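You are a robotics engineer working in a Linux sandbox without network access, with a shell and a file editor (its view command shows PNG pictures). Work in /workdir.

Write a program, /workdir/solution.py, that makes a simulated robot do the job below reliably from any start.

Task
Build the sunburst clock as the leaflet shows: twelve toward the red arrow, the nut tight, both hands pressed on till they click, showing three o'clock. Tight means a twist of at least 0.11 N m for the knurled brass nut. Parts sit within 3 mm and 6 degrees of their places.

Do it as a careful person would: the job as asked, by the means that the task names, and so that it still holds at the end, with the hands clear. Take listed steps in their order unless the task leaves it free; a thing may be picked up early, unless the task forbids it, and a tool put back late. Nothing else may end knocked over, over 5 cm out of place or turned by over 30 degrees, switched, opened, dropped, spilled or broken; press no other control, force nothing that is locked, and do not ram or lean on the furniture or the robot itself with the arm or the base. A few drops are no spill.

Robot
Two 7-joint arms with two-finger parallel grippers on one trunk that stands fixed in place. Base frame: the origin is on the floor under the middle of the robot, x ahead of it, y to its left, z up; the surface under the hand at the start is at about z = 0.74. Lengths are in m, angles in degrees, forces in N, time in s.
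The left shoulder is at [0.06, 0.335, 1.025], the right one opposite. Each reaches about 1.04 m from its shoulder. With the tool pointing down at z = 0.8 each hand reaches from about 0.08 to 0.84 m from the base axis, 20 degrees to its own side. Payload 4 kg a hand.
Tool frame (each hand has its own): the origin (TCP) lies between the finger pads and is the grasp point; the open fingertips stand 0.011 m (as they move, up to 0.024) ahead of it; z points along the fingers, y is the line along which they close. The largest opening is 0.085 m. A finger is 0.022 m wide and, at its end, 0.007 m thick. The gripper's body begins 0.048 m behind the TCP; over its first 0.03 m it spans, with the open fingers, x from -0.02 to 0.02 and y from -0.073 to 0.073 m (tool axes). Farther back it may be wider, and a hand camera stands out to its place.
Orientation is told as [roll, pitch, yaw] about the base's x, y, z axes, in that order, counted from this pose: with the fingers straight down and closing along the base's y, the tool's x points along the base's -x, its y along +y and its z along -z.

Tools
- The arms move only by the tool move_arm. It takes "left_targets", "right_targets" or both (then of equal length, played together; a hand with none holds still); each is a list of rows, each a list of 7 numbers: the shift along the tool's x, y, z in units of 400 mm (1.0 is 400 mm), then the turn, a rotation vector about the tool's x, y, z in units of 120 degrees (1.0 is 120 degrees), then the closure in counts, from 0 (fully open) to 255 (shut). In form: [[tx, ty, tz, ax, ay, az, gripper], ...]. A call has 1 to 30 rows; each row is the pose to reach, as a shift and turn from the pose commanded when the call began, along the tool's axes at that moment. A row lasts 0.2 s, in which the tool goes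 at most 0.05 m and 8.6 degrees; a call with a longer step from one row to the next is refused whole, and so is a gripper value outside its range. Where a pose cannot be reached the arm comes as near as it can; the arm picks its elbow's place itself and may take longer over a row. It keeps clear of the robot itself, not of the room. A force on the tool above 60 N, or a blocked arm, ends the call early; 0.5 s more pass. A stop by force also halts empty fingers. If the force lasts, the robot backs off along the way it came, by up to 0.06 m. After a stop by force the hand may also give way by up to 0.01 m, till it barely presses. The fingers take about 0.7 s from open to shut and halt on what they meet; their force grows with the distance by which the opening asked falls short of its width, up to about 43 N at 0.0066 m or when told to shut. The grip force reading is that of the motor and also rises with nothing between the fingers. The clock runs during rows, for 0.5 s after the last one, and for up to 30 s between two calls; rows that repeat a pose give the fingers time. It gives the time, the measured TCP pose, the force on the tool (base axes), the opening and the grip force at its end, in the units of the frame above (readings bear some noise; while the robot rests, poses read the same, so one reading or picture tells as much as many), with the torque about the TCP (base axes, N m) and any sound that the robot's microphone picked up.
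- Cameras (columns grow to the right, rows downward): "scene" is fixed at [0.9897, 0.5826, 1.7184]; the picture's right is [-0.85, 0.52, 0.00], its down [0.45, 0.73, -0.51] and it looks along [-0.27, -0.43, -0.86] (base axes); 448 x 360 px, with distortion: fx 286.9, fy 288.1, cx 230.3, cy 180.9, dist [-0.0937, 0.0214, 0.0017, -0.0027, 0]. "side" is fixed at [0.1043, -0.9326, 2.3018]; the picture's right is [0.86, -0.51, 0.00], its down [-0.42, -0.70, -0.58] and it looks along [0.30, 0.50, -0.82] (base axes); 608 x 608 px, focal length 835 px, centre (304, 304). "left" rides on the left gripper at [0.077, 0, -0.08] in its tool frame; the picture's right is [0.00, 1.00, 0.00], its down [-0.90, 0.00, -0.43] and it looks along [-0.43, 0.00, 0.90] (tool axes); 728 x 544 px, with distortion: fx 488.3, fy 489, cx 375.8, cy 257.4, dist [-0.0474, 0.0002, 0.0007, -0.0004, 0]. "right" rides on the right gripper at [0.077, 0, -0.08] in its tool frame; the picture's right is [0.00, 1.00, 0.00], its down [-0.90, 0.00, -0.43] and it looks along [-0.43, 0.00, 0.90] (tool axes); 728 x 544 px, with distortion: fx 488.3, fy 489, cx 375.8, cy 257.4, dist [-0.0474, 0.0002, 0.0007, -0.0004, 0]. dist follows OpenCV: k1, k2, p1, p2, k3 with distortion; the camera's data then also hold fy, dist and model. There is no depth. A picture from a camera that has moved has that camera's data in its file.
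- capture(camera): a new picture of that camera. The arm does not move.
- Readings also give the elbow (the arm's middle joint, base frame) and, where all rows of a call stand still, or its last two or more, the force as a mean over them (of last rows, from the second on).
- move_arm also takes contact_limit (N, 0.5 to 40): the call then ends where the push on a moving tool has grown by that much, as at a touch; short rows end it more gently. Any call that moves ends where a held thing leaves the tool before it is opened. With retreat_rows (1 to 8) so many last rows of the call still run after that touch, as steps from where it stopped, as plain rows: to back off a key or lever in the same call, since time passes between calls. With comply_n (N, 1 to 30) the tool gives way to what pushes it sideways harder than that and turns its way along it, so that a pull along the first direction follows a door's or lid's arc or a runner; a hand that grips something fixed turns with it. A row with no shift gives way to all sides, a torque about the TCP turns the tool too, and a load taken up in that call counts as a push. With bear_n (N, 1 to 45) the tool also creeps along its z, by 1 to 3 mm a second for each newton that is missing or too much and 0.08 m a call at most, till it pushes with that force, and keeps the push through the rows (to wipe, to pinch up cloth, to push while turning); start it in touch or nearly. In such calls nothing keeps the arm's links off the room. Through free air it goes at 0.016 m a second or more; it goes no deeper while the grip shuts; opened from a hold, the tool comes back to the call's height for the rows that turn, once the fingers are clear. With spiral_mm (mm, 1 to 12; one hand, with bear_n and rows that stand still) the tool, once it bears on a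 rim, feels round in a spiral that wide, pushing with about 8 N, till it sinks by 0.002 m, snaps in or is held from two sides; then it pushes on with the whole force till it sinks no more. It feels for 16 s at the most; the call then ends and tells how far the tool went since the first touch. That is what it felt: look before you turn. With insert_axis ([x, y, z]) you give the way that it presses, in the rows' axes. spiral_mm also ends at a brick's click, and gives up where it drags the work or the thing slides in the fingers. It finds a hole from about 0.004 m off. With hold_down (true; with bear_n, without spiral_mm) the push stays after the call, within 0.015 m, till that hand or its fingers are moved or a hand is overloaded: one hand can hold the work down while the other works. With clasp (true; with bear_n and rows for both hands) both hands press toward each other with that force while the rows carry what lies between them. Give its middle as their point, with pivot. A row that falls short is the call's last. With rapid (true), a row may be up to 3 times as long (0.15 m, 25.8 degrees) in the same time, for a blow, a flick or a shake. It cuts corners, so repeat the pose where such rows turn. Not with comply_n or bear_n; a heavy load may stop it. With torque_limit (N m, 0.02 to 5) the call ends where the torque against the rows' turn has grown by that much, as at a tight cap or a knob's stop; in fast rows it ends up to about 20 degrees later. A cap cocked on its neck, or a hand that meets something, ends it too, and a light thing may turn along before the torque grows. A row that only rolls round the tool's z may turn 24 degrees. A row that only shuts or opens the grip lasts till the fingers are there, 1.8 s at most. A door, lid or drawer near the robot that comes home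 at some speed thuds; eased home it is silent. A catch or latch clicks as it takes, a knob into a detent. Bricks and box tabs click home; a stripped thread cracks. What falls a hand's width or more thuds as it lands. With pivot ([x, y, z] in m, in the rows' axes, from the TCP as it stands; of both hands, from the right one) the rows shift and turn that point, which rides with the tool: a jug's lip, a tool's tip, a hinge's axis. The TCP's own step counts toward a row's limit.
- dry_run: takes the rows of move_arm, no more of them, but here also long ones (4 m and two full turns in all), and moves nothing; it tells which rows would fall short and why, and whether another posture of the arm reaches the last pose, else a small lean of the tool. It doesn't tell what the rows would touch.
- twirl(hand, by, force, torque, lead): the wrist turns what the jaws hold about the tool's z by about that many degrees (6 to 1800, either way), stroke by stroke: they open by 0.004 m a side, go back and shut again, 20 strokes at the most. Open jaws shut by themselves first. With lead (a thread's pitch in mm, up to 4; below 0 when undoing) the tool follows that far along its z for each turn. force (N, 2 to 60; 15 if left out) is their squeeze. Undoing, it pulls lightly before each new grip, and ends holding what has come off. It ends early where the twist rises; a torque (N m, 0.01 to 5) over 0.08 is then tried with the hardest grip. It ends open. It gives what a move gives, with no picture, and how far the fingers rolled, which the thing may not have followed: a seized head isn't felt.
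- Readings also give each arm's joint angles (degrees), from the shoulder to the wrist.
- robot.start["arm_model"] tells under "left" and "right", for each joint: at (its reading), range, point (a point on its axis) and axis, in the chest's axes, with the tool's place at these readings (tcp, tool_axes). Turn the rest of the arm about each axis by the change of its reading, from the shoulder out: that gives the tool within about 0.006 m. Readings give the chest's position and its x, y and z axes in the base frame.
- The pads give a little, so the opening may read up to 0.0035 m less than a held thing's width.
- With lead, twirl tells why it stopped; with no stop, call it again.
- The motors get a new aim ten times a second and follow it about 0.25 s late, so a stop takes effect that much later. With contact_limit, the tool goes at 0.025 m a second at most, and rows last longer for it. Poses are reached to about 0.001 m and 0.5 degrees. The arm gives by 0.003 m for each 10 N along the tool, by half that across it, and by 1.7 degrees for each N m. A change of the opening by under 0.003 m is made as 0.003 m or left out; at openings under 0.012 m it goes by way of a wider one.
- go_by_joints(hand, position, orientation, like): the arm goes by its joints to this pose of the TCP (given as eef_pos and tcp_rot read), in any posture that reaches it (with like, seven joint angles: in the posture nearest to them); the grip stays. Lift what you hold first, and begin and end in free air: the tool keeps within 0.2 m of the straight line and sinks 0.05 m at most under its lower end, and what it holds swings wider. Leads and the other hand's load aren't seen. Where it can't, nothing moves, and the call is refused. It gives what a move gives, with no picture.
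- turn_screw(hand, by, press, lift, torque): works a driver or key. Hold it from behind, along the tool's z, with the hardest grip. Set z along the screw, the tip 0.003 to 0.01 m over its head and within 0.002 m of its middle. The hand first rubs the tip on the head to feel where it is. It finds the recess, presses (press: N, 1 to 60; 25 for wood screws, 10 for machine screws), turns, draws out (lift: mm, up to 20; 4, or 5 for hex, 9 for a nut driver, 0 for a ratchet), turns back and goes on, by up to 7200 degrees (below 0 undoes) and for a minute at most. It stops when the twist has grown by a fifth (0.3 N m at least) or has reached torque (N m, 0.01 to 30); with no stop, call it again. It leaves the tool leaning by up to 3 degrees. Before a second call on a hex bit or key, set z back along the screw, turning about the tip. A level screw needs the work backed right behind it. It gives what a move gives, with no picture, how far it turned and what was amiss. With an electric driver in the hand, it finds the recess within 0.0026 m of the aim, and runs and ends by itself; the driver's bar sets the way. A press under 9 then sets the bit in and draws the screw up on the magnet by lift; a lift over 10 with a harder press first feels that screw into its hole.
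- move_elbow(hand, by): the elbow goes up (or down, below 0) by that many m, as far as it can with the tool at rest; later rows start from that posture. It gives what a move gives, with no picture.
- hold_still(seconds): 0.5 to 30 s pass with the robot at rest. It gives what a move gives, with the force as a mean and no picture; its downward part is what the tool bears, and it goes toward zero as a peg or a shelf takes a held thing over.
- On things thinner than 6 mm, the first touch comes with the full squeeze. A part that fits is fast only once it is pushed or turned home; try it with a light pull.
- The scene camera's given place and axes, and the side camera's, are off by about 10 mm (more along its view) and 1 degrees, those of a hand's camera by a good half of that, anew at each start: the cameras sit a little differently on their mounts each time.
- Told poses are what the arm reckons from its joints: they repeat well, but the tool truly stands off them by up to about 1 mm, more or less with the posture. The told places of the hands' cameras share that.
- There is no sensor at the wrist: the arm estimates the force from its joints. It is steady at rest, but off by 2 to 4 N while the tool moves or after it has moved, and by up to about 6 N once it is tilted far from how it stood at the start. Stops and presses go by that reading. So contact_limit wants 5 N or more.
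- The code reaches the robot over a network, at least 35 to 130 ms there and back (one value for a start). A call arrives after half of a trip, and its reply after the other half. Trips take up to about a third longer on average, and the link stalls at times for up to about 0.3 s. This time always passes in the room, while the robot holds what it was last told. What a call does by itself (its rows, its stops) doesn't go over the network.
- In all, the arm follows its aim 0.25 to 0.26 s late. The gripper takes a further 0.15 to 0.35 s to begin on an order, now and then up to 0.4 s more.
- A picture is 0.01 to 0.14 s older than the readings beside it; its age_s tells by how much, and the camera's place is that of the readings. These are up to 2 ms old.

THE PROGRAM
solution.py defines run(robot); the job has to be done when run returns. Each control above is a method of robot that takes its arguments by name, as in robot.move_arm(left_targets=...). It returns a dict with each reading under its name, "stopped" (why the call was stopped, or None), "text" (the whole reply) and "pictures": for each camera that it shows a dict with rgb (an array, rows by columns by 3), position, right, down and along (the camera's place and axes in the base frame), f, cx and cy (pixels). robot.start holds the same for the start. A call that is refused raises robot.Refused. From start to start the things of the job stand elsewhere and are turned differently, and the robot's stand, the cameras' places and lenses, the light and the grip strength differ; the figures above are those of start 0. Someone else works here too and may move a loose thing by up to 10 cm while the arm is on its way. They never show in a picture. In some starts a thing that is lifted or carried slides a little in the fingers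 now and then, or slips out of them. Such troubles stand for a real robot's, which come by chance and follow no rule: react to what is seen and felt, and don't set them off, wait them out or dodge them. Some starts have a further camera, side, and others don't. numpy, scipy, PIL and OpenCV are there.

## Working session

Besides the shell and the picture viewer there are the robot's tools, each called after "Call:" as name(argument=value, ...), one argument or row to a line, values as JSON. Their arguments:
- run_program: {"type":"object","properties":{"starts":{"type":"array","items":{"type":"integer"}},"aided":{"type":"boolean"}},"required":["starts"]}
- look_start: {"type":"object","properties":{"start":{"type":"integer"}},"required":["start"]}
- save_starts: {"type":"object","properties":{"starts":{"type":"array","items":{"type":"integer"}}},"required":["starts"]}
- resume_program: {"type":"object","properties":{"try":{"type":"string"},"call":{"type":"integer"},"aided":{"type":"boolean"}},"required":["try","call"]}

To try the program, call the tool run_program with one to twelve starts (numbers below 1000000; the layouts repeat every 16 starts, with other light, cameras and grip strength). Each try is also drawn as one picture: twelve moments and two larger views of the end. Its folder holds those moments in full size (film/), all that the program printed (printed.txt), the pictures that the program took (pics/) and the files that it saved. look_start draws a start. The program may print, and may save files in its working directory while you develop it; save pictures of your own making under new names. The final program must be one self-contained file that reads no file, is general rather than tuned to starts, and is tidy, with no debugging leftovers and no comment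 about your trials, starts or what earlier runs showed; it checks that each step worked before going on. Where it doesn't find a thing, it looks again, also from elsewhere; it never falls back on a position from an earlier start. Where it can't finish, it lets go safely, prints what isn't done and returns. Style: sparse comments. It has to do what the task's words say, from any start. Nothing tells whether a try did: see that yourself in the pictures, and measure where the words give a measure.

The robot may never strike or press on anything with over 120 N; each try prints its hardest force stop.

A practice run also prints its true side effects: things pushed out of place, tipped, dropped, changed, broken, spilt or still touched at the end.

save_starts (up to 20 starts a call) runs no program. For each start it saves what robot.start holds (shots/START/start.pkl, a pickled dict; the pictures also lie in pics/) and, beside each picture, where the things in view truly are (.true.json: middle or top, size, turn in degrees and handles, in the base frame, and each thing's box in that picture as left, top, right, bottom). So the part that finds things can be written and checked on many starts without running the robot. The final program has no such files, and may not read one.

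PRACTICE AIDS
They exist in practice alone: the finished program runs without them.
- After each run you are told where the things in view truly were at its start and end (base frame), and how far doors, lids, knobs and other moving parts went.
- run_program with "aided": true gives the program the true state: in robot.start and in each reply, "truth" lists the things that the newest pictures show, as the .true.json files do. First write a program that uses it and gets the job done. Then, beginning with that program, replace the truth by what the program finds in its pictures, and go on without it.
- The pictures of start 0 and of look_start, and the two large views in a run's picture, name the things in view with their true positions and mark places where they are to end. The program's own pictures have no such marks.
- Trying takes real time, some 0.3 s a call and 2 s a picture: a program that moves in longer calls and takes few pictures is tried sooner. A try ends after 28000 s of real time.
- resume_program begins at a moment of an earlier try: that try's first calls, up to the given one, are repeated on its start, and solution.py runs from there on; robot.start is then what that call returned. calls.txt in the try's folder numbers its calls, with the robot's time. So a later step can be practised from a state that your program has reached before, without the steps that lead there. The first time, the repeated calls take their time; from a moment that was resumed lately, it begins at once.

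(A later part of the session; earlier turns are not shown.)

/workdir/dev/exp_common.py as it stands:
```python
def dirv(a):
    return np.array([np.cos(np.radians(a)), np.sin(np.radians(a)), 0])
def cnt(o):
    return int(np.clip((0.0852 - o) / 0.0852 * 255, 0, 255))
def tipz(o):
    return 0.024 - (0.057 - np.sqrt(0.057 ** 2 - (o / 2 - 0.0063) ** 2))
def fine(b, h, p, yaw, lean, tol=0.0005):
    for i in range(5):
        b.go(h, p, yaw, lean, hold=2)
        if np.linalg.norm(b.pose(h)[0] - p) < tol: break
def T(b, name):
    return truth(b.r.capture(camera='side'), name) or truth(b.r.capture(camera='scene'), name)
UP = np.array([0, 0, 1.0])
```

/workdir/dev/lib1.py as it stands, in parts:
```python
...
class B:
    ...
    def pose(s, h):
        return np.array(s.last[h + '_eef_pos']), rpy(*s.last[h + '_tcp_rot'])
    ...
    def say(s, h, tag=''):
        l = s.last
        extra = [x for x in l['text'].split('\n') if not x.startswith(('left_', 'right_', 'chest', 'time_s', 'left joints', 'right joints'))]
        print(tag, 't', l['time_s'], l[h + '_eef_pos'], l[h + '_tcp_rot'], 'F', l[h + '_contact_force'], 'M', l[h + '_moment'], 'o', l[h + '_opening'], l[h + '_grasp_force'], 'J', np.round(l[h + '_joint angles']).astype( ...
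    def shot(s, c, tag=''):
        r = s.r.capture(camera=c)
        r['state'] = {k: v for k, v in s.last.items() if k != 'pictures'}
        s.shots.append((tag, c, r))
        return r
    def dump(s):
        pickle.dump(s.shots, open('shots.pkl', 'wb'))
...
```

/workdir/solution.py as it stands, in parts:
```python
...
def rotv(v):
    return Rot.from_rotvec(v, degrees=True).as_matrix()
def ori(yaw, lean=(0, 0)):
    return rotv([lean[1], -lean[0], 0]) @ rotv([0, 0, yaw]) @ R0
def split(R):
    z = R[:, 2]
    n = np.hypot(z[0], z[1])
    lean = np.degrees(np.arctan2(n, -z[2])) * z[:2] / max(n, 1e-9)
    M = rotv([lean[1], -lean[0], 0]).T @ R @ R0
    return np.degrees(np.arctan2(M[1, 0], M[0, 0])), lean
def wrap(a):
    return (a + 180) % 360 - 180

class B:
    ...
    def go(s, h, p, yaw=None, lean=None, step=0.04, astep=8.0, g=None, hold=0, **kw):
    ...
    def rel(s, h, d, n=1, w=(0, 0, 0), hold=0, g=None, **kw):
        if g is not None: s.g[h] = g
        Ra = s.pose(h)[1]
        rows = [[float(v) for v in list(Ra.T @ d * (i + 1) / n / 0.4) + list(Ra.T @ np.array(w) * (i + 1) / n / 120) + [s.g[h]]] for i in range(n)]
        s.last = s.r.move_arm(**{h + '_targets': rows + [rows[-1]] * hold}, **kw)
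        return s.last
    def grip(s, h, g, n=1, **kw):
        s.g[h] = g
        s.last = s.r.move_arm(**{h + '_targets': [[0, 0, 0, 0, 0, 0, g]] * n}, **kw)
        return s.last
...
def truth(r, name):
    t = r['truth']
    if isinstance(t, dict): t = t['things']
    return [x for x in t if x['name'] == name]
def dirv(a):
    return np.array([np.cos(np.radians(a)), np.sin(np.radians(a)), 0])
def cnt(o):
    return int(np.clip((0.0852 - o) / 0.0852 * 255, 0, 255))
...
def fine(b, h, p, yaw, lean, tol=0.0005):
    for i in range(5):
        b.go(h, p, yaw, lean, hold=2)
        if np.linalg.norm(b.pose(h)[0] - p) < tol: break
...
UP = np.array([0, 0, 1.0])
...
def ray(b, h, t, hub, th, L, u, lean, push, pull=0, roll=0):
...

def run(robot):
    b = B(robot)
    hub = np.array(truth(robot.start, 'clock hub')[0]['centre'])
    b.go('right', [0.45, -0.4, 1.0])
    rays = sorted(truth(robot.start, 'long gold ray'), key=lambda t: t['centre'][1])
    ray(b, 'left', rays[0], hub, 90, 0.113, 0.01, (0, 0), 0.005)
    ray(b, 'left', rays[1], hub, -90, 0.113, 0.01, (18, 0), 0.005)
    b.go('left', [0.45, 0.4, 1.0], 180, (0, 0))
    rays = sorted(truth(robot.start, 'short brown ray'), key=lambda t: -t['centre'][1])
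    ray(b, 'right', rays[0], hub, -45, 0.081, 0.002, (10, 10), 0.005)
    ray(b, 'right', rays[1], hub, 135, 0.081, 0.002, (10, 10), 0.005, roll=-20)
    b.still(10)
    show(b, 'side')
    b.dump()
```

```bash
cd /workdir; python3 - <<'EOF'
s=open('solution.py').read()
s=s[:s.index('def run(robot)')]
s+='''
def run(robot):
    b = B(robot)
    hub = np.array(truth(robot.start, 'clock hub')[0]['centre'])
    b.go('right', [0.45, -0.4, 1.0])
    rays = sorted(truth(robot.start, 'long gold ray'), key=lambda t: t['centre'][1])
    h = 'left'
    for k, th, yaw in ((0, 90, 270), (1, 180, 0)):
        if th == 180:
            c = np.array(rays[k]['centre']); c[2] = 0.7575
            p = c + 0.01 * dirv(-2) + UP * 0.017
            b.go(h, p + 0.07 * UP, 178, (0, 0), g=cnt(0.032)); fine(b, h, p, 178, (0, 0)); b.grip(h, 255); b.go(h, p + 0.08 * UP)
            p = np.array([hub[0], hub[1], 0.785]) + dirv(th) * (0.07 + 0.0565 + 0.014)
            b.go(h, p + 0.09 * UP, 0, (0, 0)); fine(b, h, p, 0, (0, 0)); b.rel(h, -dirv(th) * 0.035, n=10); b.grip(h, cnt(0.03))
        else:
            ray(b, h, rays[k], hub, th, 0.113, 0.01, (0, 0), 0.003)
        d = dirv(th); n = dirv(th + 90)
        for i in range(10):
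            r = b.r.capture(camera=h)
            t = [x for x in r['truth'] if x['name'] == 'long gold ray' and (np.array(x['centre']) - hub) @ d > 0.08 and x['centre'][2] > 0.759]
            if not t:
                r = b.r.capture(camera='side')
                t = [x for x in r['truth'] if x['name'] == 'long gold ray' and (np.array(x['centre']) - hub) @ d > 0.08 and x['centre'][2] > 0.759]
            t = t[0]
            print(i * 10, t['centre'], t['tilt'], t['yaw'], t['foot_top_z'])
            dr = t['tilt'] - 90
            R = rotv(n * dr) @ rotv(d * -5) @ ori(yaw)
            g = np.array(t['centre']) + rotv(n * dr) @ d * 0.01
            y, l = split(R)
            b.go(h, g - R[:, 2] * 0.017, yaw + wrap(y - yaw), l, hold=2)
            b.grip(h, 255)
            R = rotv(d * 5) @ ori(yaw)
            g = np.array([hub[0], hub[1], 0.768]) + d * (0.0975 + 0.01)
            y, l = split(R)
            b.go(h, g - R[:, 2] * 0.017, yaw + wrap(y - yaw), l, hold=2, astep=3)
            b.grip(h, cnt(0.03))
        b.rel(h, UP * 0.08, n=3)
'''
open('solution.py','w').write(s)
EOF
```

```text
(no output)
```

Call:
run_program(
  starts=[3],
  aided=true,
)

```text
start 3: the program ran to its end; ended at 165 s after 129 calls; force stops 0; side effects: none; picture: runs/010_start3/film.png
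truly, at the start (base frame, m): long gold ray middle [0.559, 0.358, 0.758], turned -92.0 degrees; long gold ray middle [0.557, 0.306, 0.758], turned -92.0 degrees; long gold ray middle [0.555, 0.254, 0.758], turned -92.0 degrees; long gold ray middle [0.554, 0.202, 0.758], turned -92.0 degrees; short brown ray middle [0.545, -0.177, 0.758], turned -83.0 degrees; short brown ray middle [0.551, -0.229, 0.758], turned -83.0 degrees; short brown ray middle [0.558, -0.28, 0.758], turned -83.0 degrees; short brown ray middle [0.565, -0.332, 0.758], turned -83.0 degrees; clock dial middle [0.785, 0.206, 0.747], turned -74.0 degrees; plaited bezel middle [0.707, -0.281, 0.746], turned -178.0 degrees; knurled brass nut middle [0.669, 0.306, 0.744], turned -82.0 degrees; short red hand middle [0.867, -0.346, 0.744], turned -64.0 degrees; long black hand middle [0.719, -0.155, 0.744], turned -36.0 degrees; ray rest middle [0.552, -0.255, 0.749], turned -83.0 degrees; ray rest middle [0.554, 0.28, 0.749], turned -92.0 degrees; clock hub middle [0.695, 0.0, 0.778], turned -90.0 degrees
truly, at the end (base frame, m): long gold ray middle [0.559, 0.359, 0.757], turned -92.0 degrees; long gold ray middle [0.557, 0.307, 0.757], turned -92.0 degrees; long gold ray middle [0.596, 0.001, 0.765], turned -61.0 degrees; long gold ray middle [0.698, 0.099, 0.764], turned -160.0 degrees; short brown ray middle [0.545, -0.177, 0.758], turned -83.0 degrees; short brown ray middle [0.551, -0.229, 0.758], turned -83.0 degrees; short brown ray middle [0.558, -0.28, 0.758], turned -83.0 degrees; short brown ray middle [0.565, -0.332, 0.758], turned -83.0 degrees; clock dial middle [0.785, 0.206, 0.747], turned -74.0 degrees; plaited bezel middle [0.707, -0.281, 0.746], turned -178.0 degrees;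 knurled brass nut middle [0.669, 0.306, 0.744], turned -82.0 degrees; short red hand middle [0.867, -0.346, 0.744], turned -64.0 degrees; long black hand middle [0.719, -0.155, 0.744], turned -36.0 degrees; clock hub middle [0.696, 0.0, 0.778], turned -90.0 degrees; ray rest middle [0.552, -0.255, 0.749], turned -83.0 degrees; ray rest middle [0.553, 0.28, 0.749], turned -92.0 degrees
90 depth 29.5 [0.4, 3.2, 0.0] []
relax 29.5 [0.9, 2.5, -0.7]
    [('lo', [0.695, 0.098, 0.764], 0.0, 94), ('cl', [0.695, -0.001, 0.778], -90.0, 0)]
0 [0.695, 0.098, 0.764] 94 0.0 [0.752, 0.777]
10 [0.695, 0.098, 0.764] 94 0.0 [0.751, 0.777]
20 [0.695, 0.098, 0.764] 94 -1.0 [0.75, 0.779]
30 [0.696, 0.098, 0.764] 95 -3.0 [0.748, 0.78]
40 [0.695, 0.098, 0.764] 94 -4.0 [0.749, 0.78]
50 [0.695, 0.098, 0.764] 94 -5.0 [0.749, 0.78]
60 [0.695, 0.098, 0.764] 94 -8.0 [0.749, 0.779]
70 [0.694, 0.098, 0.764] 94 -9.0 [0.75, 0.779]
80 [0.694, 0.098, 0.764] 95 -23.0 [0.75, 0.778]
90 [0.695, 0.098, 0.764] 94 -48.0 [0.751, 0.777]
0 [0.597, 0.0, 0.765] 93 90.0 [0.754, 0.777]
10 [0.597, 0.0, 0.765] 94 89.0 [0.752, 0.778]
20 [0.597, 0.001, 0.765] 93 89.0 [0.752, 0.779]
30 [0.597, 0.001, 0.765] 94 87.0 [0.75, 0.78]
40 [0.597, 0.0, 0.765] 93 87.0 [0.751, 0.78]
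50 [0.597, 0.0, 0.765] 93 87.0 [0.751, 0.78]
60 [0.597, 0.0, 0.765] 94 85.0 [0.75, 0.78]
70 [0.596, 0.001, 0.765] 93 83.0 [0.751, 0.779]
80 [0.597, 0.0, 0.765] 94 74.0 [0.752, 0.778]
90 [0.597, 0.0, 0.765] 93 57.0 [0.753, 0.777]
```

```bash
cd /workdir
cat dev/lib1.py dev/exp_common.py > solution.py; cat >> solution.py <<'EOF'

def tr(b, name):
    for c in ('left', 'right', 'side', 'scene'):
        t = truth(b.r.capture(camera=c), name)
        if t:
            print('   ', name, t[0]['centre'], t[0]['yaw'], t[0]['tilt'], t[0]['foot_top_z'])
            return t[0]

def carry(b, h, P, yaw, lean, w, tipup, dyaw, Q, above):
    """P: part bottom centre; tips end tipup above it. Returns tool position for part bottom at Q + above."""
    R = ori(yaw, lean)
    off = UP * tipup - R[:, 2] * tipz(w)
    b.go(h, P + off + UP * 0.08, yaw, lean, g=cnt(w + 0.014))
    fine(b, h, P + off, yaw, lean)
    b.grip(h, 255); b.say(h, 'grip')
    off = b.pose(h)[0] - P
    b.shot(h)
    b.go(h, P + off + UP * 0.11)
    M = rotv([0, 0, dyaw])
    l2 = (M @ [lean[0], lean[1], 0])[:2]
    p = Q + M @ off
    b.go(h, p + UP * (above + 0.03), yaw + dyaw, l2)
    fine(b, h, p + UP * above, yaw + dyaw, l2); b.say(h, 'above')
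    b.shot(h)
    return p, yaw + dyaw, l2

def run(robot):
    b = B(robot)
    S = lambda n: truth(robot.start, n)[0]
    hub = np.array(S('clock hub')['centre']); hub[1] -= 0.0004
    b.go('right', [0.45, -0.4, 1.0])
    h = 'left'
    t = S('clock dial'); P = np.array(t['centre']); P[2] = 0.74
    p, y, l = carry(b, h, P, 180, (5, 0), 0.035, 0.0055, -wrap(t['yaw'] + 90), hub, 0.042)
    b.go(h, p - UP * 0.003, y, l, step=0.005, contact_limit=6); b.say(h, 'dial down'); print(b.pose(h)[0] - p)
    b.grip(h, cnt(0.05)); b.rel(h, UP * 0.08, n=3)
    tr(b, 'clock dial')
    b.go(h, [0.5, 0.35, 1.0])
    h = 'right'
    t = S('plaited bezel'); P = np.array(t['centre']); P[2] = 0.74
    e = dirv(-150) * 0.063
    p, y, l = carry(b, h, P + e, -240, (0, 0), 0.012, 0.0045, 0, hub + e, 0.06)
    tr(b, 'plaited bezel')
    b.go(h, p - UP * 0.003, y, l, step=0.005, contact_limit=6); b.say(h, 'bezel down'); print(b.pose(h)[0] - p)
    b.grip(h, cnt(0.022)); b.rel(h, UP * 0.08, n=3)
    tr(b, 'plaited bezel')
    b.go(h, [0.5, -0.35, 1.0])
    h = 'left'
    t = S('knurled brass nut'); P = np.array(t['centre']); P[2] = 0.74
    p, y, l = carry(b, h, P, 180, (0, 0), 0.024, 0.0015, 0, hub + UP * 0.013, 0.029)
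    b.go(h, p, y, l, step=0.005, contact_limit=5); b.say(h, 'nut down'); print(b.pose(h)[0] - p)
    tr(b, 'knurled brass nut')
    for i in range(3):
        b.last = robot.twirl(hand=h, by=720, force=15, torque=0.16, lead=1.25); b.say(h, 'twirl'); print(b.pose(h)[0] - p)
        tr(b, 'knurled brass nut'); tr(b, 'clock dial'); tr(b, 'clock hub')
    b.dump()
EOF
```

```text
(no output)
```

Call:
run_program(
  starts=[3],
  aided=true,
)

```text
start 3: the program ran to its end; ended at 238 s after 63 calls; force stops 0; side effects: none; picture: runs/011_start3/film.png
truly, at the start (base frame, m): long gold ray middle [0.559, 0.358, 0.758], turned -92.0 degrees; long gold ray middle [0.557, 0.306, 0.758], turned -92.0 degrees; long gold ray middle [0.555, 0.254, 0.758], turned -92.0 degrees; long gold ray middle [0.554, 0.202, 0.758], turned -92.0 degrees; short brown ray middle [0.545, -0.177, 0.758], turned -83.0 degrees; short brown ray middle [0.551, -0.229, 0.758], turned -83.0 degrees; short brown ray middle [0.558, -0.28, 0.758], turned -83.0 degrees; short brown ray middle [0.565, -0.332, 0.758], turned -83.0 degrees; clock dial middle [0.785, 0.206, 0.747], turned -74.0 degrees; plaited bezel middle [0.707, -0.281, 0.746], turned -178.0 degrees; knurled brass nut middle [0.669, 0.306, 0.744], turned -82.0 degrees; short red hand middle [0.867, -0.346, 0.744], turned -64.0 degrees; long black hand middle [0.719, -0.155, 0.744], turned -36.0 degrees; ray rest middle [0.552, -0.255, 0.749], turned -83.0 degrees; ray rest middle [0.554, 0.28, 0.749], turned -92.0 degrees; clock hub middle [0.695, 0.0, 0.778], turned -90.0 degrees
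truly, at the end (base frame, m): long gold ray middle [0.559, 0.358, 0.758], turned -92.0 degrees; long gold ray middle [0.557, 0.306, 0.758], turned -92.0 degrees; long gold ray middle [0.555, 0.254, 0.758], turned -92.0 degrees; long gold ray middle [0.554, 0.202, 0.758], turned -92.0 degrees; short brown ray middle [0.545, -0.177, 0.758], turned -83.0 degrees; short brown ray middle [0.551, -0.229, 0.758], turned -83.0 degrees; short brown ray middle [0.558, -0.28, 0.758], turned -83.0 degrees; short brown ray middle [0.565, -0.332, 0.758], turned -83.0 degrees; clock dial middle [0.696, 0.0, 0.784], turned -91.0 degrees; plaited bezel middle [0.694, 0.0, 0.784], turned -179.0 degrees; knurled brass nut middle [0.695, 0.0, 0.795], turned -77.0 degrees; short red hand middle [0.867, -0.346, 0.744], turned -64.0 degrees; long black hand middle [0.719, -0.155, 0.744], turned -36.0 degrees; clock hub middle [0.695, 0.0, 0.778], turned -91.0 degrees; ray rest middle [0.552, -0.255, 0.749], turned -83.0 degrees; ray rest middle [0.554, 0.28, 0.749], turned -92.0 degrees
0.0133 36.7 J [9, 55, 15, 74, -16, 53, -51]  
above t 44.4 [0.6402, -0.0316, 0.8668] [-0.2, -0.1, 120.1] F [1.0, 0.2, 0.8] M [-0.19, 0.17, 0.06] o 0.0133 37.4 J [33, 56, 16, 50, -14, 75, -80]  
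    plaited bezel [0.695, -0.001, 0.844] -178.0 0 [0.837, 0.851]
bezel down t 47.7 [0.6402, -0.0317, 0.8062] [-0.2, -0.1, 120.1] F [-2.1, -0.2, 5.6] M [-0.15, -0.15, -0.01] o 0.0133 36.6 J [33, 60, 16, 54, -15, 68, -79]  
[ 0.0003  0.0001 -0.0004]
    plaited bezel [0.694, -0.001, 0.784] -178.0 0 [0.778, 0.79]
grip t 63.2 [0.6687, 0.3055, 0.7659] [0.0, 0.0, -179.8] F [0.5, -0.7, 0.4] M [0.1, 0.07, -0.04] o 0.0237 36.7 J [8, 57, 13, 69, -13, 56, 6]  
above t 69.1 [0.6944, -0.0008, 0.8456] [0.1, 0.0, -179.9] F [0.7, -0.7, 0.3] M [0.05, 0.14, -0.01] o 0.0237 36.8 J [29, 72, 14, 18, -14, 91, -25]  
nut down t 71.2 [0.6941, -0.0006, 0.8229] [0.0, 0.1, -179.9] F [0.8, -1.0, 0.8] M [0.3, 0.0, 0.06] o 0.0237 37.0 J [30, 72, 14, 22, -14, 87, -25] stopped in row 6 (left hand): the force on the tool changed by as much as was asked; the commanded pose now lies on the row's line, as far along as the tool got stopped in row 6 (left hand): the force on the tool changed by as much as was asked; the commanded pose now lies on the row's line, as far along as the tool got
[-0.0006  0.0003  0.006 ]
    knurled brass nut [0.695, 0.0, 0.801] -82.0 0 [0.797, 0.805]
twirl t 119.9 [0.6949, -0.0006, 0.8221] [-0.6, -0.2, 0.0] F [0.8, -0.5, -0.6] M [0.11, 0.13, 0.05] o 0.0352 0.0 J [25, 72, -13, 22, 12, 85, 150]  fingers rolled: 720.0 | strokes: 5
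[0.0002 0.0003 0.0052]
    knurled brass nut [0.695, 0.0, 0.799] -81.0 0 [0.795, 0.803]
    clock dial [0.696, 0.0, 0.785] -92.0 0 [0.778, 0.791]
    clock hub [0.695, 0.0, 0.778] -92.0 0 [0.74, 0.816]
twirl t 178.2 [0.6947, -0.0002, 0.8208] [0.0, 0.3, 0.0] F [1.5, -1.7, -0.3] M [0.3, 0.29, -0.03] o 0.0352 0.1 J [25, 74, -14, 20, 14, 88, 150]  fingers rolled: 720.0 | strokes: 5
[0.     0.0007 0.0039]
    knurled brass nut [0.695, 0.0, 0.797] -79.0 0 [0.793, 0.801]
    clock dial [0.695, 0.0, 0.785] -91.0 0 [0.778, 0.791]
    clock hub [0.695, 0.0, 0.778] -91.0 0 [0.74, 0.816]
twirl t 237.9 [0.6946, 0.0, 0.8183] [-0.3, 0.2, 0.0] F [0.2, -0.8, -0.5] M [0.2, -0.09, 0.03] o 0.0352 0.2 J [25, 73, -14, 21, 13, 86, 150]  fingers rolled: 720.0 | strokes: 5
[-0.0001  0.0009  0.0014]
    knurled brass nut [0.695, 0.0, 0.795] -77.0 0 [0.791, 0.799]
    clock dial [0.696, 0.0, 0.784] -91.0 0 [0.778, 0.791]
    clock hub [0.695, 0.0, 0.778] -91.0 0 [0.74, 0.816]
```

```bash
cd /workdir; head -22 runs/011_start3/printed.txt
```

```text
grip t 15.1 [0.7829, 0.2058, 0.7689] [0.2, 5.4, 180.0] F [1.3, -0.2, 0.4] M [0.02, 0.3, 0.04] o 0.0348 36.4 J [13, 72, 11, 33, -10, 71, -7]  
above t 19.3 [0.693, -0.0001, 0.8491] [0.4, 5.0, 164.0] F [1.3, 0.4, -0.6] M [0.0, 0.21, 0.06] o 0.0348 37.1 J [31, 64, 11, 36, -9, 76, -8]  
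dial down t 21.9 [0.6936, -0.0001, 0.8069] [0.1, 5.1, 164.0] F [-0.1, 0.9, 4.2] M [-0.12, 0.24, -0.06] o 0.0348 36.8 J [31, 66, 10, 40, -9, 70, -8]  
[ 0.0007 -0.0001 -0.    ]
    clock dial [0.696, 0.0, 0.785] -90.0 0 [0.778, 0.791]
grip t 38.7 [0.6519, -0.3124, 0.7686] [-0.4, -0.2, 120.1] F [0.4, 0.5, 0.7] M [-0.25, 0.18, 0.0] o 0.0133 36.7 J [9, 55, 15, 74, -16, 53, -51]  
above t 44.4 [0.6402, -0.0316, 0.8668] [-0.2, -0.1, 120.1] F [1.0, 0.2, 0.8] M [-0.19, 0.17, 0.06] o 0.0133 37.4 J [33, 56, 16, 50, -14, 75, -80]  
    plaited bezel [0.695, -0.001, 0.844] -178.0 0 [0.837, 0.851]
bezel down t 47.7 [0.6402, -0.0317, 0.8062] [-0.2, -0.1, 120.1] F [-2.1, -0.2, 5.6] M [-0.15, -0.15, -0.01] o 0.0133 36.6 J [33, 60, 16, 54, -15, 68, -79]  
[ 0.0003  0.0001 -0.0004]
    plaited bezel [0.694, -0.001, 0.784] -178.0 0 [0.778, 0.79]
grip t 63.2 [0.6687, 0.3055, 0.7659] [0.0, 0.0, -179.8] F [0.5, -0.7, 0.4] M [0.1, 0.07, -0.04] o 0.0237 36.7 J [8, 57, 13, 69, -13, 56, 6]  
above t 69.1 [0.6944, -0.0008, 0.8456] [0.1, 0.0, -179.9] F [0.7, -0.7, 0.3] M [0.05, 0.14, -0.01] o 0.0237 36.8 J [29, 72, 14, 18, -14, 91, -25]  
nut down t 71.2 [0.6941, -0.0006, 0.8229] [0.0, 0.1, -179.9] F [0.8, -1.0, 0.8] M [0.3, 0.0, 0.06] o 0.0237 37.0 J [30, 72, 14, 22, -14, 87, -25] stopped in row 6 (left hand): the force on the tool changed by as much as was asked; the commanded pose now lies on the row's line, as far along as the tool got stopped in row 6 (left hand): the force on the tool changed by as much as was asked; the commanded pose now lies on the row's line, as far along as the tool got
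[-0.0006  0.0003  0.006 ]
    knurled brass nut [0.695, 0.0, 0.801] -82.0 0 [0.797, 0.805]
twirl t 119.9 [0.6949, -0.0006, 0.8221] [-0.6, -0.2, 0.0] F [0.8, -0.5, -0.6] M [0.11, 0.13, 0.05] o 0.0352 0.0 J [25, 72, -13, 22, 12, 85, 150]  fingers rolled: 720.0 | strokes: 5
[0.0002 0.0003 0.0052]
    knurled brass nut [0.695, 0.0, 0.799] -81.0 0 [0.795, 0.803]
    clock dial [0.696, 0.0, 0.785] -92.0 0 [0.778, 0.791]
    clock hub [0.695, 0.0, 0.778] -92.0 0 [0.74, 0.816]
twirl t 178.2 [0.6947, -0.0002, 0.8208] [0.0, 0.3, 0.0] F [1.5, -1.7, -0.3] M [0.3, 0.29, -0.03] o 0.0352 0.1 J [25, 74, -14, 20, 14, 88, 150]  fingers rolled: 720.0 | strokes: 5
```

```bash
cd /workdir && ls && ls runs && cat dev/lib1.py dev/exp_common.py dev/vis0.py dev/kin.py
```

```text
dev
pics
runs
shots
solution.py
start0
v
002_start9
003_start0
004_start0
005_start0
005_start3
006_start3
007_start3
008_start3
009_start3
010_start3
011_start3
import pickle
import numpy as np
import cv2
from scipy.spatial.transform import Rotation as Rot
np.set_printoptions(precision=4, suppress=True, linewidth=200)

R0 = np.diag([-1.0, 1.0, -1.0])
SIDE = {'left': 1, 'right': -1}
def rpy(r, p, y):
    return Rot.from_euler('xyz', [r, p, y], degrees=True).as_matrix() @ R0
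def rotv(v):
    return Rot.from_rotvec(v, degrees=True).as_matrix()
def ori(yaw, lean=(0, 0)):
    return rotv([lean[1], -lean[0], 0]) @ rotv([0, 0, yaw]) @ R0
def split(R):
    z = R[:, 2]
    n = np.hypot(z[0], z[1])
    lean = np.degrees(np.arctan2(n, -z[2])) * z[:2] / max(n, 1e-9)
    M = rotv([lean[1], -lean[0], 0]).T @ R @ R0
    return np.degrees(np.arctan2(M[1, 0], M[0, 0])), lean
def wrap(a):
    return (a + 180) % 360 - 180

class B:
    def __init__(s, robot):
        s.r = robot
        s.last = robot.start
        s.g = {'left': 0, 'right': 0}
        s.shots = []
    def pose(s, h):
        return np.array(s.last[h + '_eef_pos']), rpy(*s.last[h + '_tcp_rot'])
    def yaw(s, h):
        p, R = s.pose(h)
        y, lean = split(R)
        az = np.degrees(np.arctan2(p[1] - SIDE[h] * 0.335, p[0] - 0.06))
        g = az + SIDE[h] * (160 - s.last[h + '_joint angles'][6])
        return g + wrap(y - g), lean
    def go(s, h, p, yaw=None, lean=None, step=0.04, astep=8.0, g=None, hold=0, **kw):
        if g is not None: s.g[h] = g
        p = np.array(p, float)
        while True:
            p0, Ra = s.pose(h)
            y0, l0 = s.yaw(h)
            if yaw is None: yaw = y0
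            if lean is None: lean = l0
            lean = np.array(lean, float)
            n = int(max(1, np.ceil(np.linalg.norm(p - p0) / step), np.ceil(np.hypot(yaw - y0, np.linalg.norm(lean - l0)) / astep)))
            m = min(n, 21)
            rows = []
            for i in range(m):
                t = (i + 1) / n
                w = Rot.from_matrix(Ra.T @ ori(y0 + t * (yaw - y0), l0 + t * (lean - l0))).as_rotvec(degrees=True)
                rows.append([float(v) for v in list(Ra.T @ (p - p0) * t / 0.4) + list(w / 120) + [s.g[h]]])
            rows += [rows[-1]] * hold
            s.last = s.r.move_arm(**{h + '_targets': rows}, **kw)
            if m == n or s.last['stopped']: break
        return s.last
    def rel(s, h, d, n=1, w=(0, 0, 0), hold=0, g=None, **kw):
        if g is not None: s.g[h] = g
        Ra = s.pose(h)[1]
        rows = [[float(v) for v in list(Ra.T @ d * (i + 1) / n / 0.4) + list(Ra.T @ np.array(w) * (i + 1) / n / 120) + [s.g[h]]] for i in range(n)]
        s.last = s.r.move_arm(**{h + '_targets': rows + [rows[-1]] * hold}, **kw)
        return s.last
    def grip(s, h, g, n=1, **kw):
        s.g[h] = g
        s.last = s.r.move_arm(**{h + '_targets': [[0, 0, 0, 0, 0, 0, g]] * n}, **kw)
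        return s.last
    def still(s, t=0.5):
        s.last = s.r.hold_still(seconds=t)
    def say(s, h, tag=''):
        l = s.last
        extra = [x for x in l['text'].split('\n') if not x.startswith(('left_', 'right_', 'chest', 'time_s', 'left joints', 'right joints'))]
        print(tag, 't', l['time_s'], l[h + '_eef_pos'], l[h + '_tcp_rot'], 'F', l[h + '_contact_force'], 'M', l[h + '_moment'], 'o', l[h + '_opening'], l[h + '_grasp_force'], 'J', np.round(l[h + '_joint angles']).astype(int).tolist(), l['stopped'] or '', ' | '.join(extra))
    def shot(s, c, tag=''):
        r = s.r.capture(camera=c)
        r['state'] = {k: v for k, v in s.last.items() if k != 'pictures'}
        s.shots.append((tag, c, r))
        return r
    def dump(s):
        pickle.dump(s.shots, open('shots.pkl', 'wb'))
    def view(s, h, target, dist, yaw, lean=(0, 0), tag=''):
        R = ori(yaw, lean)
        cam = np.array([0.077, 0, -0.08]); al = np.array([-0.43, 0, 0.903])
        p = np.array(target) - R @ (cam + al * dist)
        s.go(h, p, yaw, lean)
        a = s.pose(h)
        s.still()
        c = s.pose(h)
        print('view', h, yaw, lean, 'err', (a[0] - p) * 1000, 'after', (c[0] - p) * 1000, Rot.from_matrix(c[1] @ R.T).as_rotvec(degrees=True).round(2), np.round(s.last[h + '_joint angles']).astype(int))
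        return s.shot(h, tag)

def truth(r, name):
    t = r['truth']
    if isinstance(t, dict): t = t['things']
    return [x for x in t if x['name'] == name]
def dirv(a):
    return np.array([np.cos(np.radians(a)), np.sin(np.radians(a)), 0])
def cnt(o):
    return int(np.clip((0.0852 - o) / 0.0852 * 255, 0, 255))
def tipz(o):
    return 0.024 - (0.057 - np.sqrt(0.057 ** 2 - (o / 2 - 0.0063) ** 2))
def fine(b, h, p, yaw, lean, tol=0.0005):
    for i in range(5):
        b.go(h, p, yaw, lean, hold=2)
        if np.linalg.norm(b.pose(h)[0] - p) < tol: break
def T(b, name):
    return truth(b.r.capture(camera='side'), name) or truth(b.r.capture(camera='scene'), name)
UP = np.array([0, 0, 1.0])
from scipy.optimize import least_squares
from scipy.ndimage import gaussian_filter1d
class View:
    def __init__(s, pic, fix=np.zeros(6)):
        s.rgb = np.ascontiguousarray(pic['rgb'])
        s.img = s.rgb.astype(np.float32)
        s.f = np.array([pic['f'], pic.get('fy', pic['f'])])
        s.c = np.array([pic['cx'], pic['cy']])
        s.k = np.array(pic.get('dist', np.zeros(5)), float)
        s.R_told = Rot.from_matrix(np.array([pic['right'], pic['down'], pic['along']]).T).as_matrix()
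        s.p_told = np.array(pic['position'], float)
        s.mount(fix)
    def mount(s, fix):
        s.R = s.R_told @ rotv(fix[3:])
        s.p = s.p_told + s.R_told @ fix[:3] / 1000
    def lens(s, q):
        x, y = q[..., 0], q[..., 1]
        r2 = np.minimum(x * x + y * y, 2.0)
        k1, k2, p1, p2, k3 = s.k
        g = 1 + r2 * (k1 + r2 * (k2 + r2 * k3))
        return np.stack([x * g + 2 * p1 * x * y + p2 * (r2 + 2 * x * x), y * g + p1 * (r2 + 2 * y * y) + 2 * p2 * x * y], -1)
    def pix(s, P):
        C = (np.asarray(P) - s.p) @ s.R
        return s.lens(C[..., :2] / np.maximum(C[..., 2:], 1e-3)) * s.f + s.c
    def ray(s, uv):
        d = (np.asarray(uv, float) - s.c) / s.f
        q = d.copy()
        for _ in range(8):
            q += d - s.lens(q)
        return np.concatenate([q, np.ones_like(q[..., :1])], -1) @ s.R.T
    def on(s, uv, z):
        d = s.ray(uv)
        return s.p + d * ((z - s.p[2]) / d[..., 2:])
    def at(s, uv):
        uv = np.asarray(uv, np.float32)
        m = uv.reshape(-1, uv.shape[-2], 2)
        return cv2.remap(s.img, m, None, cv2.INTER_LINEAR, borderMode=cv2.BORDER_REPLICATE).reshape(uv.shape[:-1] + (3,))
    def inside(s, uv, m=3):
        return (uv[..., 0] > m) & (uv[..., 1] > m) & (uv[..., 0] < s.rgb.shape[1] - 1 - m) & (uv[..., 1] < s.rgb.shape[0] - 1 - m)
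    def edges(s, uv, n, w, pol=None):
        t = np.arange(-w - 2, w + 2.01, 0.5)
        tg = np.stack([-n[:, 1], n[:, 0]], -1)
        base = uv[:, None] + t[None, :, None] * n[:, None]
        prof = sum(s.at(base + k * tg[:, None]) for k in (-1.5, -0.5, 0.5, 1.5)) / 4
        d = gaussian_filter1d(prof, 1.6, axis=1, order=1, mode='nearest') * 2
        sc = np.linalg.norm(d, axis=2) if pol is None else (d @ pol if np.ndim(pol) == 1 else np.einsum('ijk,ik->ij', d, pol))
        i = np.argmax(sc[:, 4:-4], 1) + 4
        r = np.arange(len(i))
        a, b, c = sc[r, i - 1], sc[r, i], sc[r, i + 1]
        ok = (b >= a) & (b >= c) & s.inside(uv)
        off = t[i] + 0.25 * (a - c) / np.minimum(a - 2 * b + c, -1e-6)
        return uv + np.where(ok, off, 0)[:, None] * n, np.where(ok, b, 0)
def normals(v, P, N):
    """image points and image normals for 3D curve points P with 3D tangents N[0] and outward directions N[1]"""
    uv = v.pix(P)
    t = v.pix(P + 1e-4 * N[0]) - uv
    o = v.pix(P + 1e-4 * N[1]) - uv
    n = np.stack([-t[:, 1], t[:, 0]], -1)
    n /= np.maximum(np.linalg.norm(n, axis=1), 1e-9)[:, None]
    return uv, n * np.where((n * o).sum(1) < 0, -1, 1)[:, None]
def ring(n):
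    a = np.arange(n) * 2 * np.pi / n
    o = np.stack([np.cos(a), np.sin(a), 0 * a], -1)
    return o, np.stack([-np.sin(a), np.cos(a), 0 * a], -1)
def grid(im,u0,v0,sc,step=5):
    im=np.clip(im,0,255).astype(np.uint8).copy()
    for u in np.arange(np.ceil(u0/step)*step,u0+im.shape[1]/sc,step):
        im[::8,int((u-u0)*sc)]=(255,0,0); cv2.putText(im,'%d'%u,(int((u-u0)*sc),12),0,0.4,(255,255,255),1)
    for w in np.arange(np.floor(v0/step)*step,v0-im.shape[0]/sc+1e-6,-step):
        im[int((v0-w)*sc),::8]=(255,0,0); cv2.putText(im,'%d'%w,(0,int((v0-w)*sc)),0,0.4,(255,255,255),1)
    return im
def top(v,c,ang,z,u0,u1,w,sc,step=5):
    U,W=np.meshgrid(np.arange(u0*sc,u1*sc)/sc,np.arange(w*sc,-w*sc,-1)/sc)
    a=np.radians(ang)
    P=np.stack([c[0]+U*np.cos(a)-W*np.sin(a),c[1]+U*np.sin(a)+W*np.cos(a),U*0+z],-1)/1000
    return grid(v.at(v.pix(P)),u0,w,sc,step)
class Kin:
    def __init__(s, start, h):
        m = start['arm_model'][h]
        C = np.array(start['chest axes']).T
        c = np.array(start['chest position'])
        s.at = np.radians(m['at'])
        s.lim = np.radians(m['range'])
        s.pt = np.array(m['point']) @ C.T + c
        s.ax = np.array(m['axis']) @ C.T
        s.ax /= np.linalg.norm(s.ax, axis=1)[:, None]
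        s.tcp = C @ m['tcp'] + c
        s.R = Rot.from_matrix(C @ np.array(m['tool_axes']).T).as_matrix()
        s.K = [np.array([[0, -a[2], a[1]], [a[2], 0, -a[0]], [-a[1], a[0], 0]]) for a in s.ax]
        s.K2 = [k @ k for k in s.K]
    def fk(s, q):
        R, t = np.eye(3), np.zeros(3)
        P, A = np.empty((7, 3)), np.empty((7, 3))
        for i, d in enumerate(q - s.at):
            P[i], A[i] = R @ s.pt[i] + t, R @ s.ax[i]
            R = R @ (np.eye(3) + np.sin(d) * s.K[i] + (1 - np.cos(d)) * s.K2[i])
            t = P[i] - R @ s.pt[i]
        return R @ s.tcp + t, R @ s.R, P, A
```

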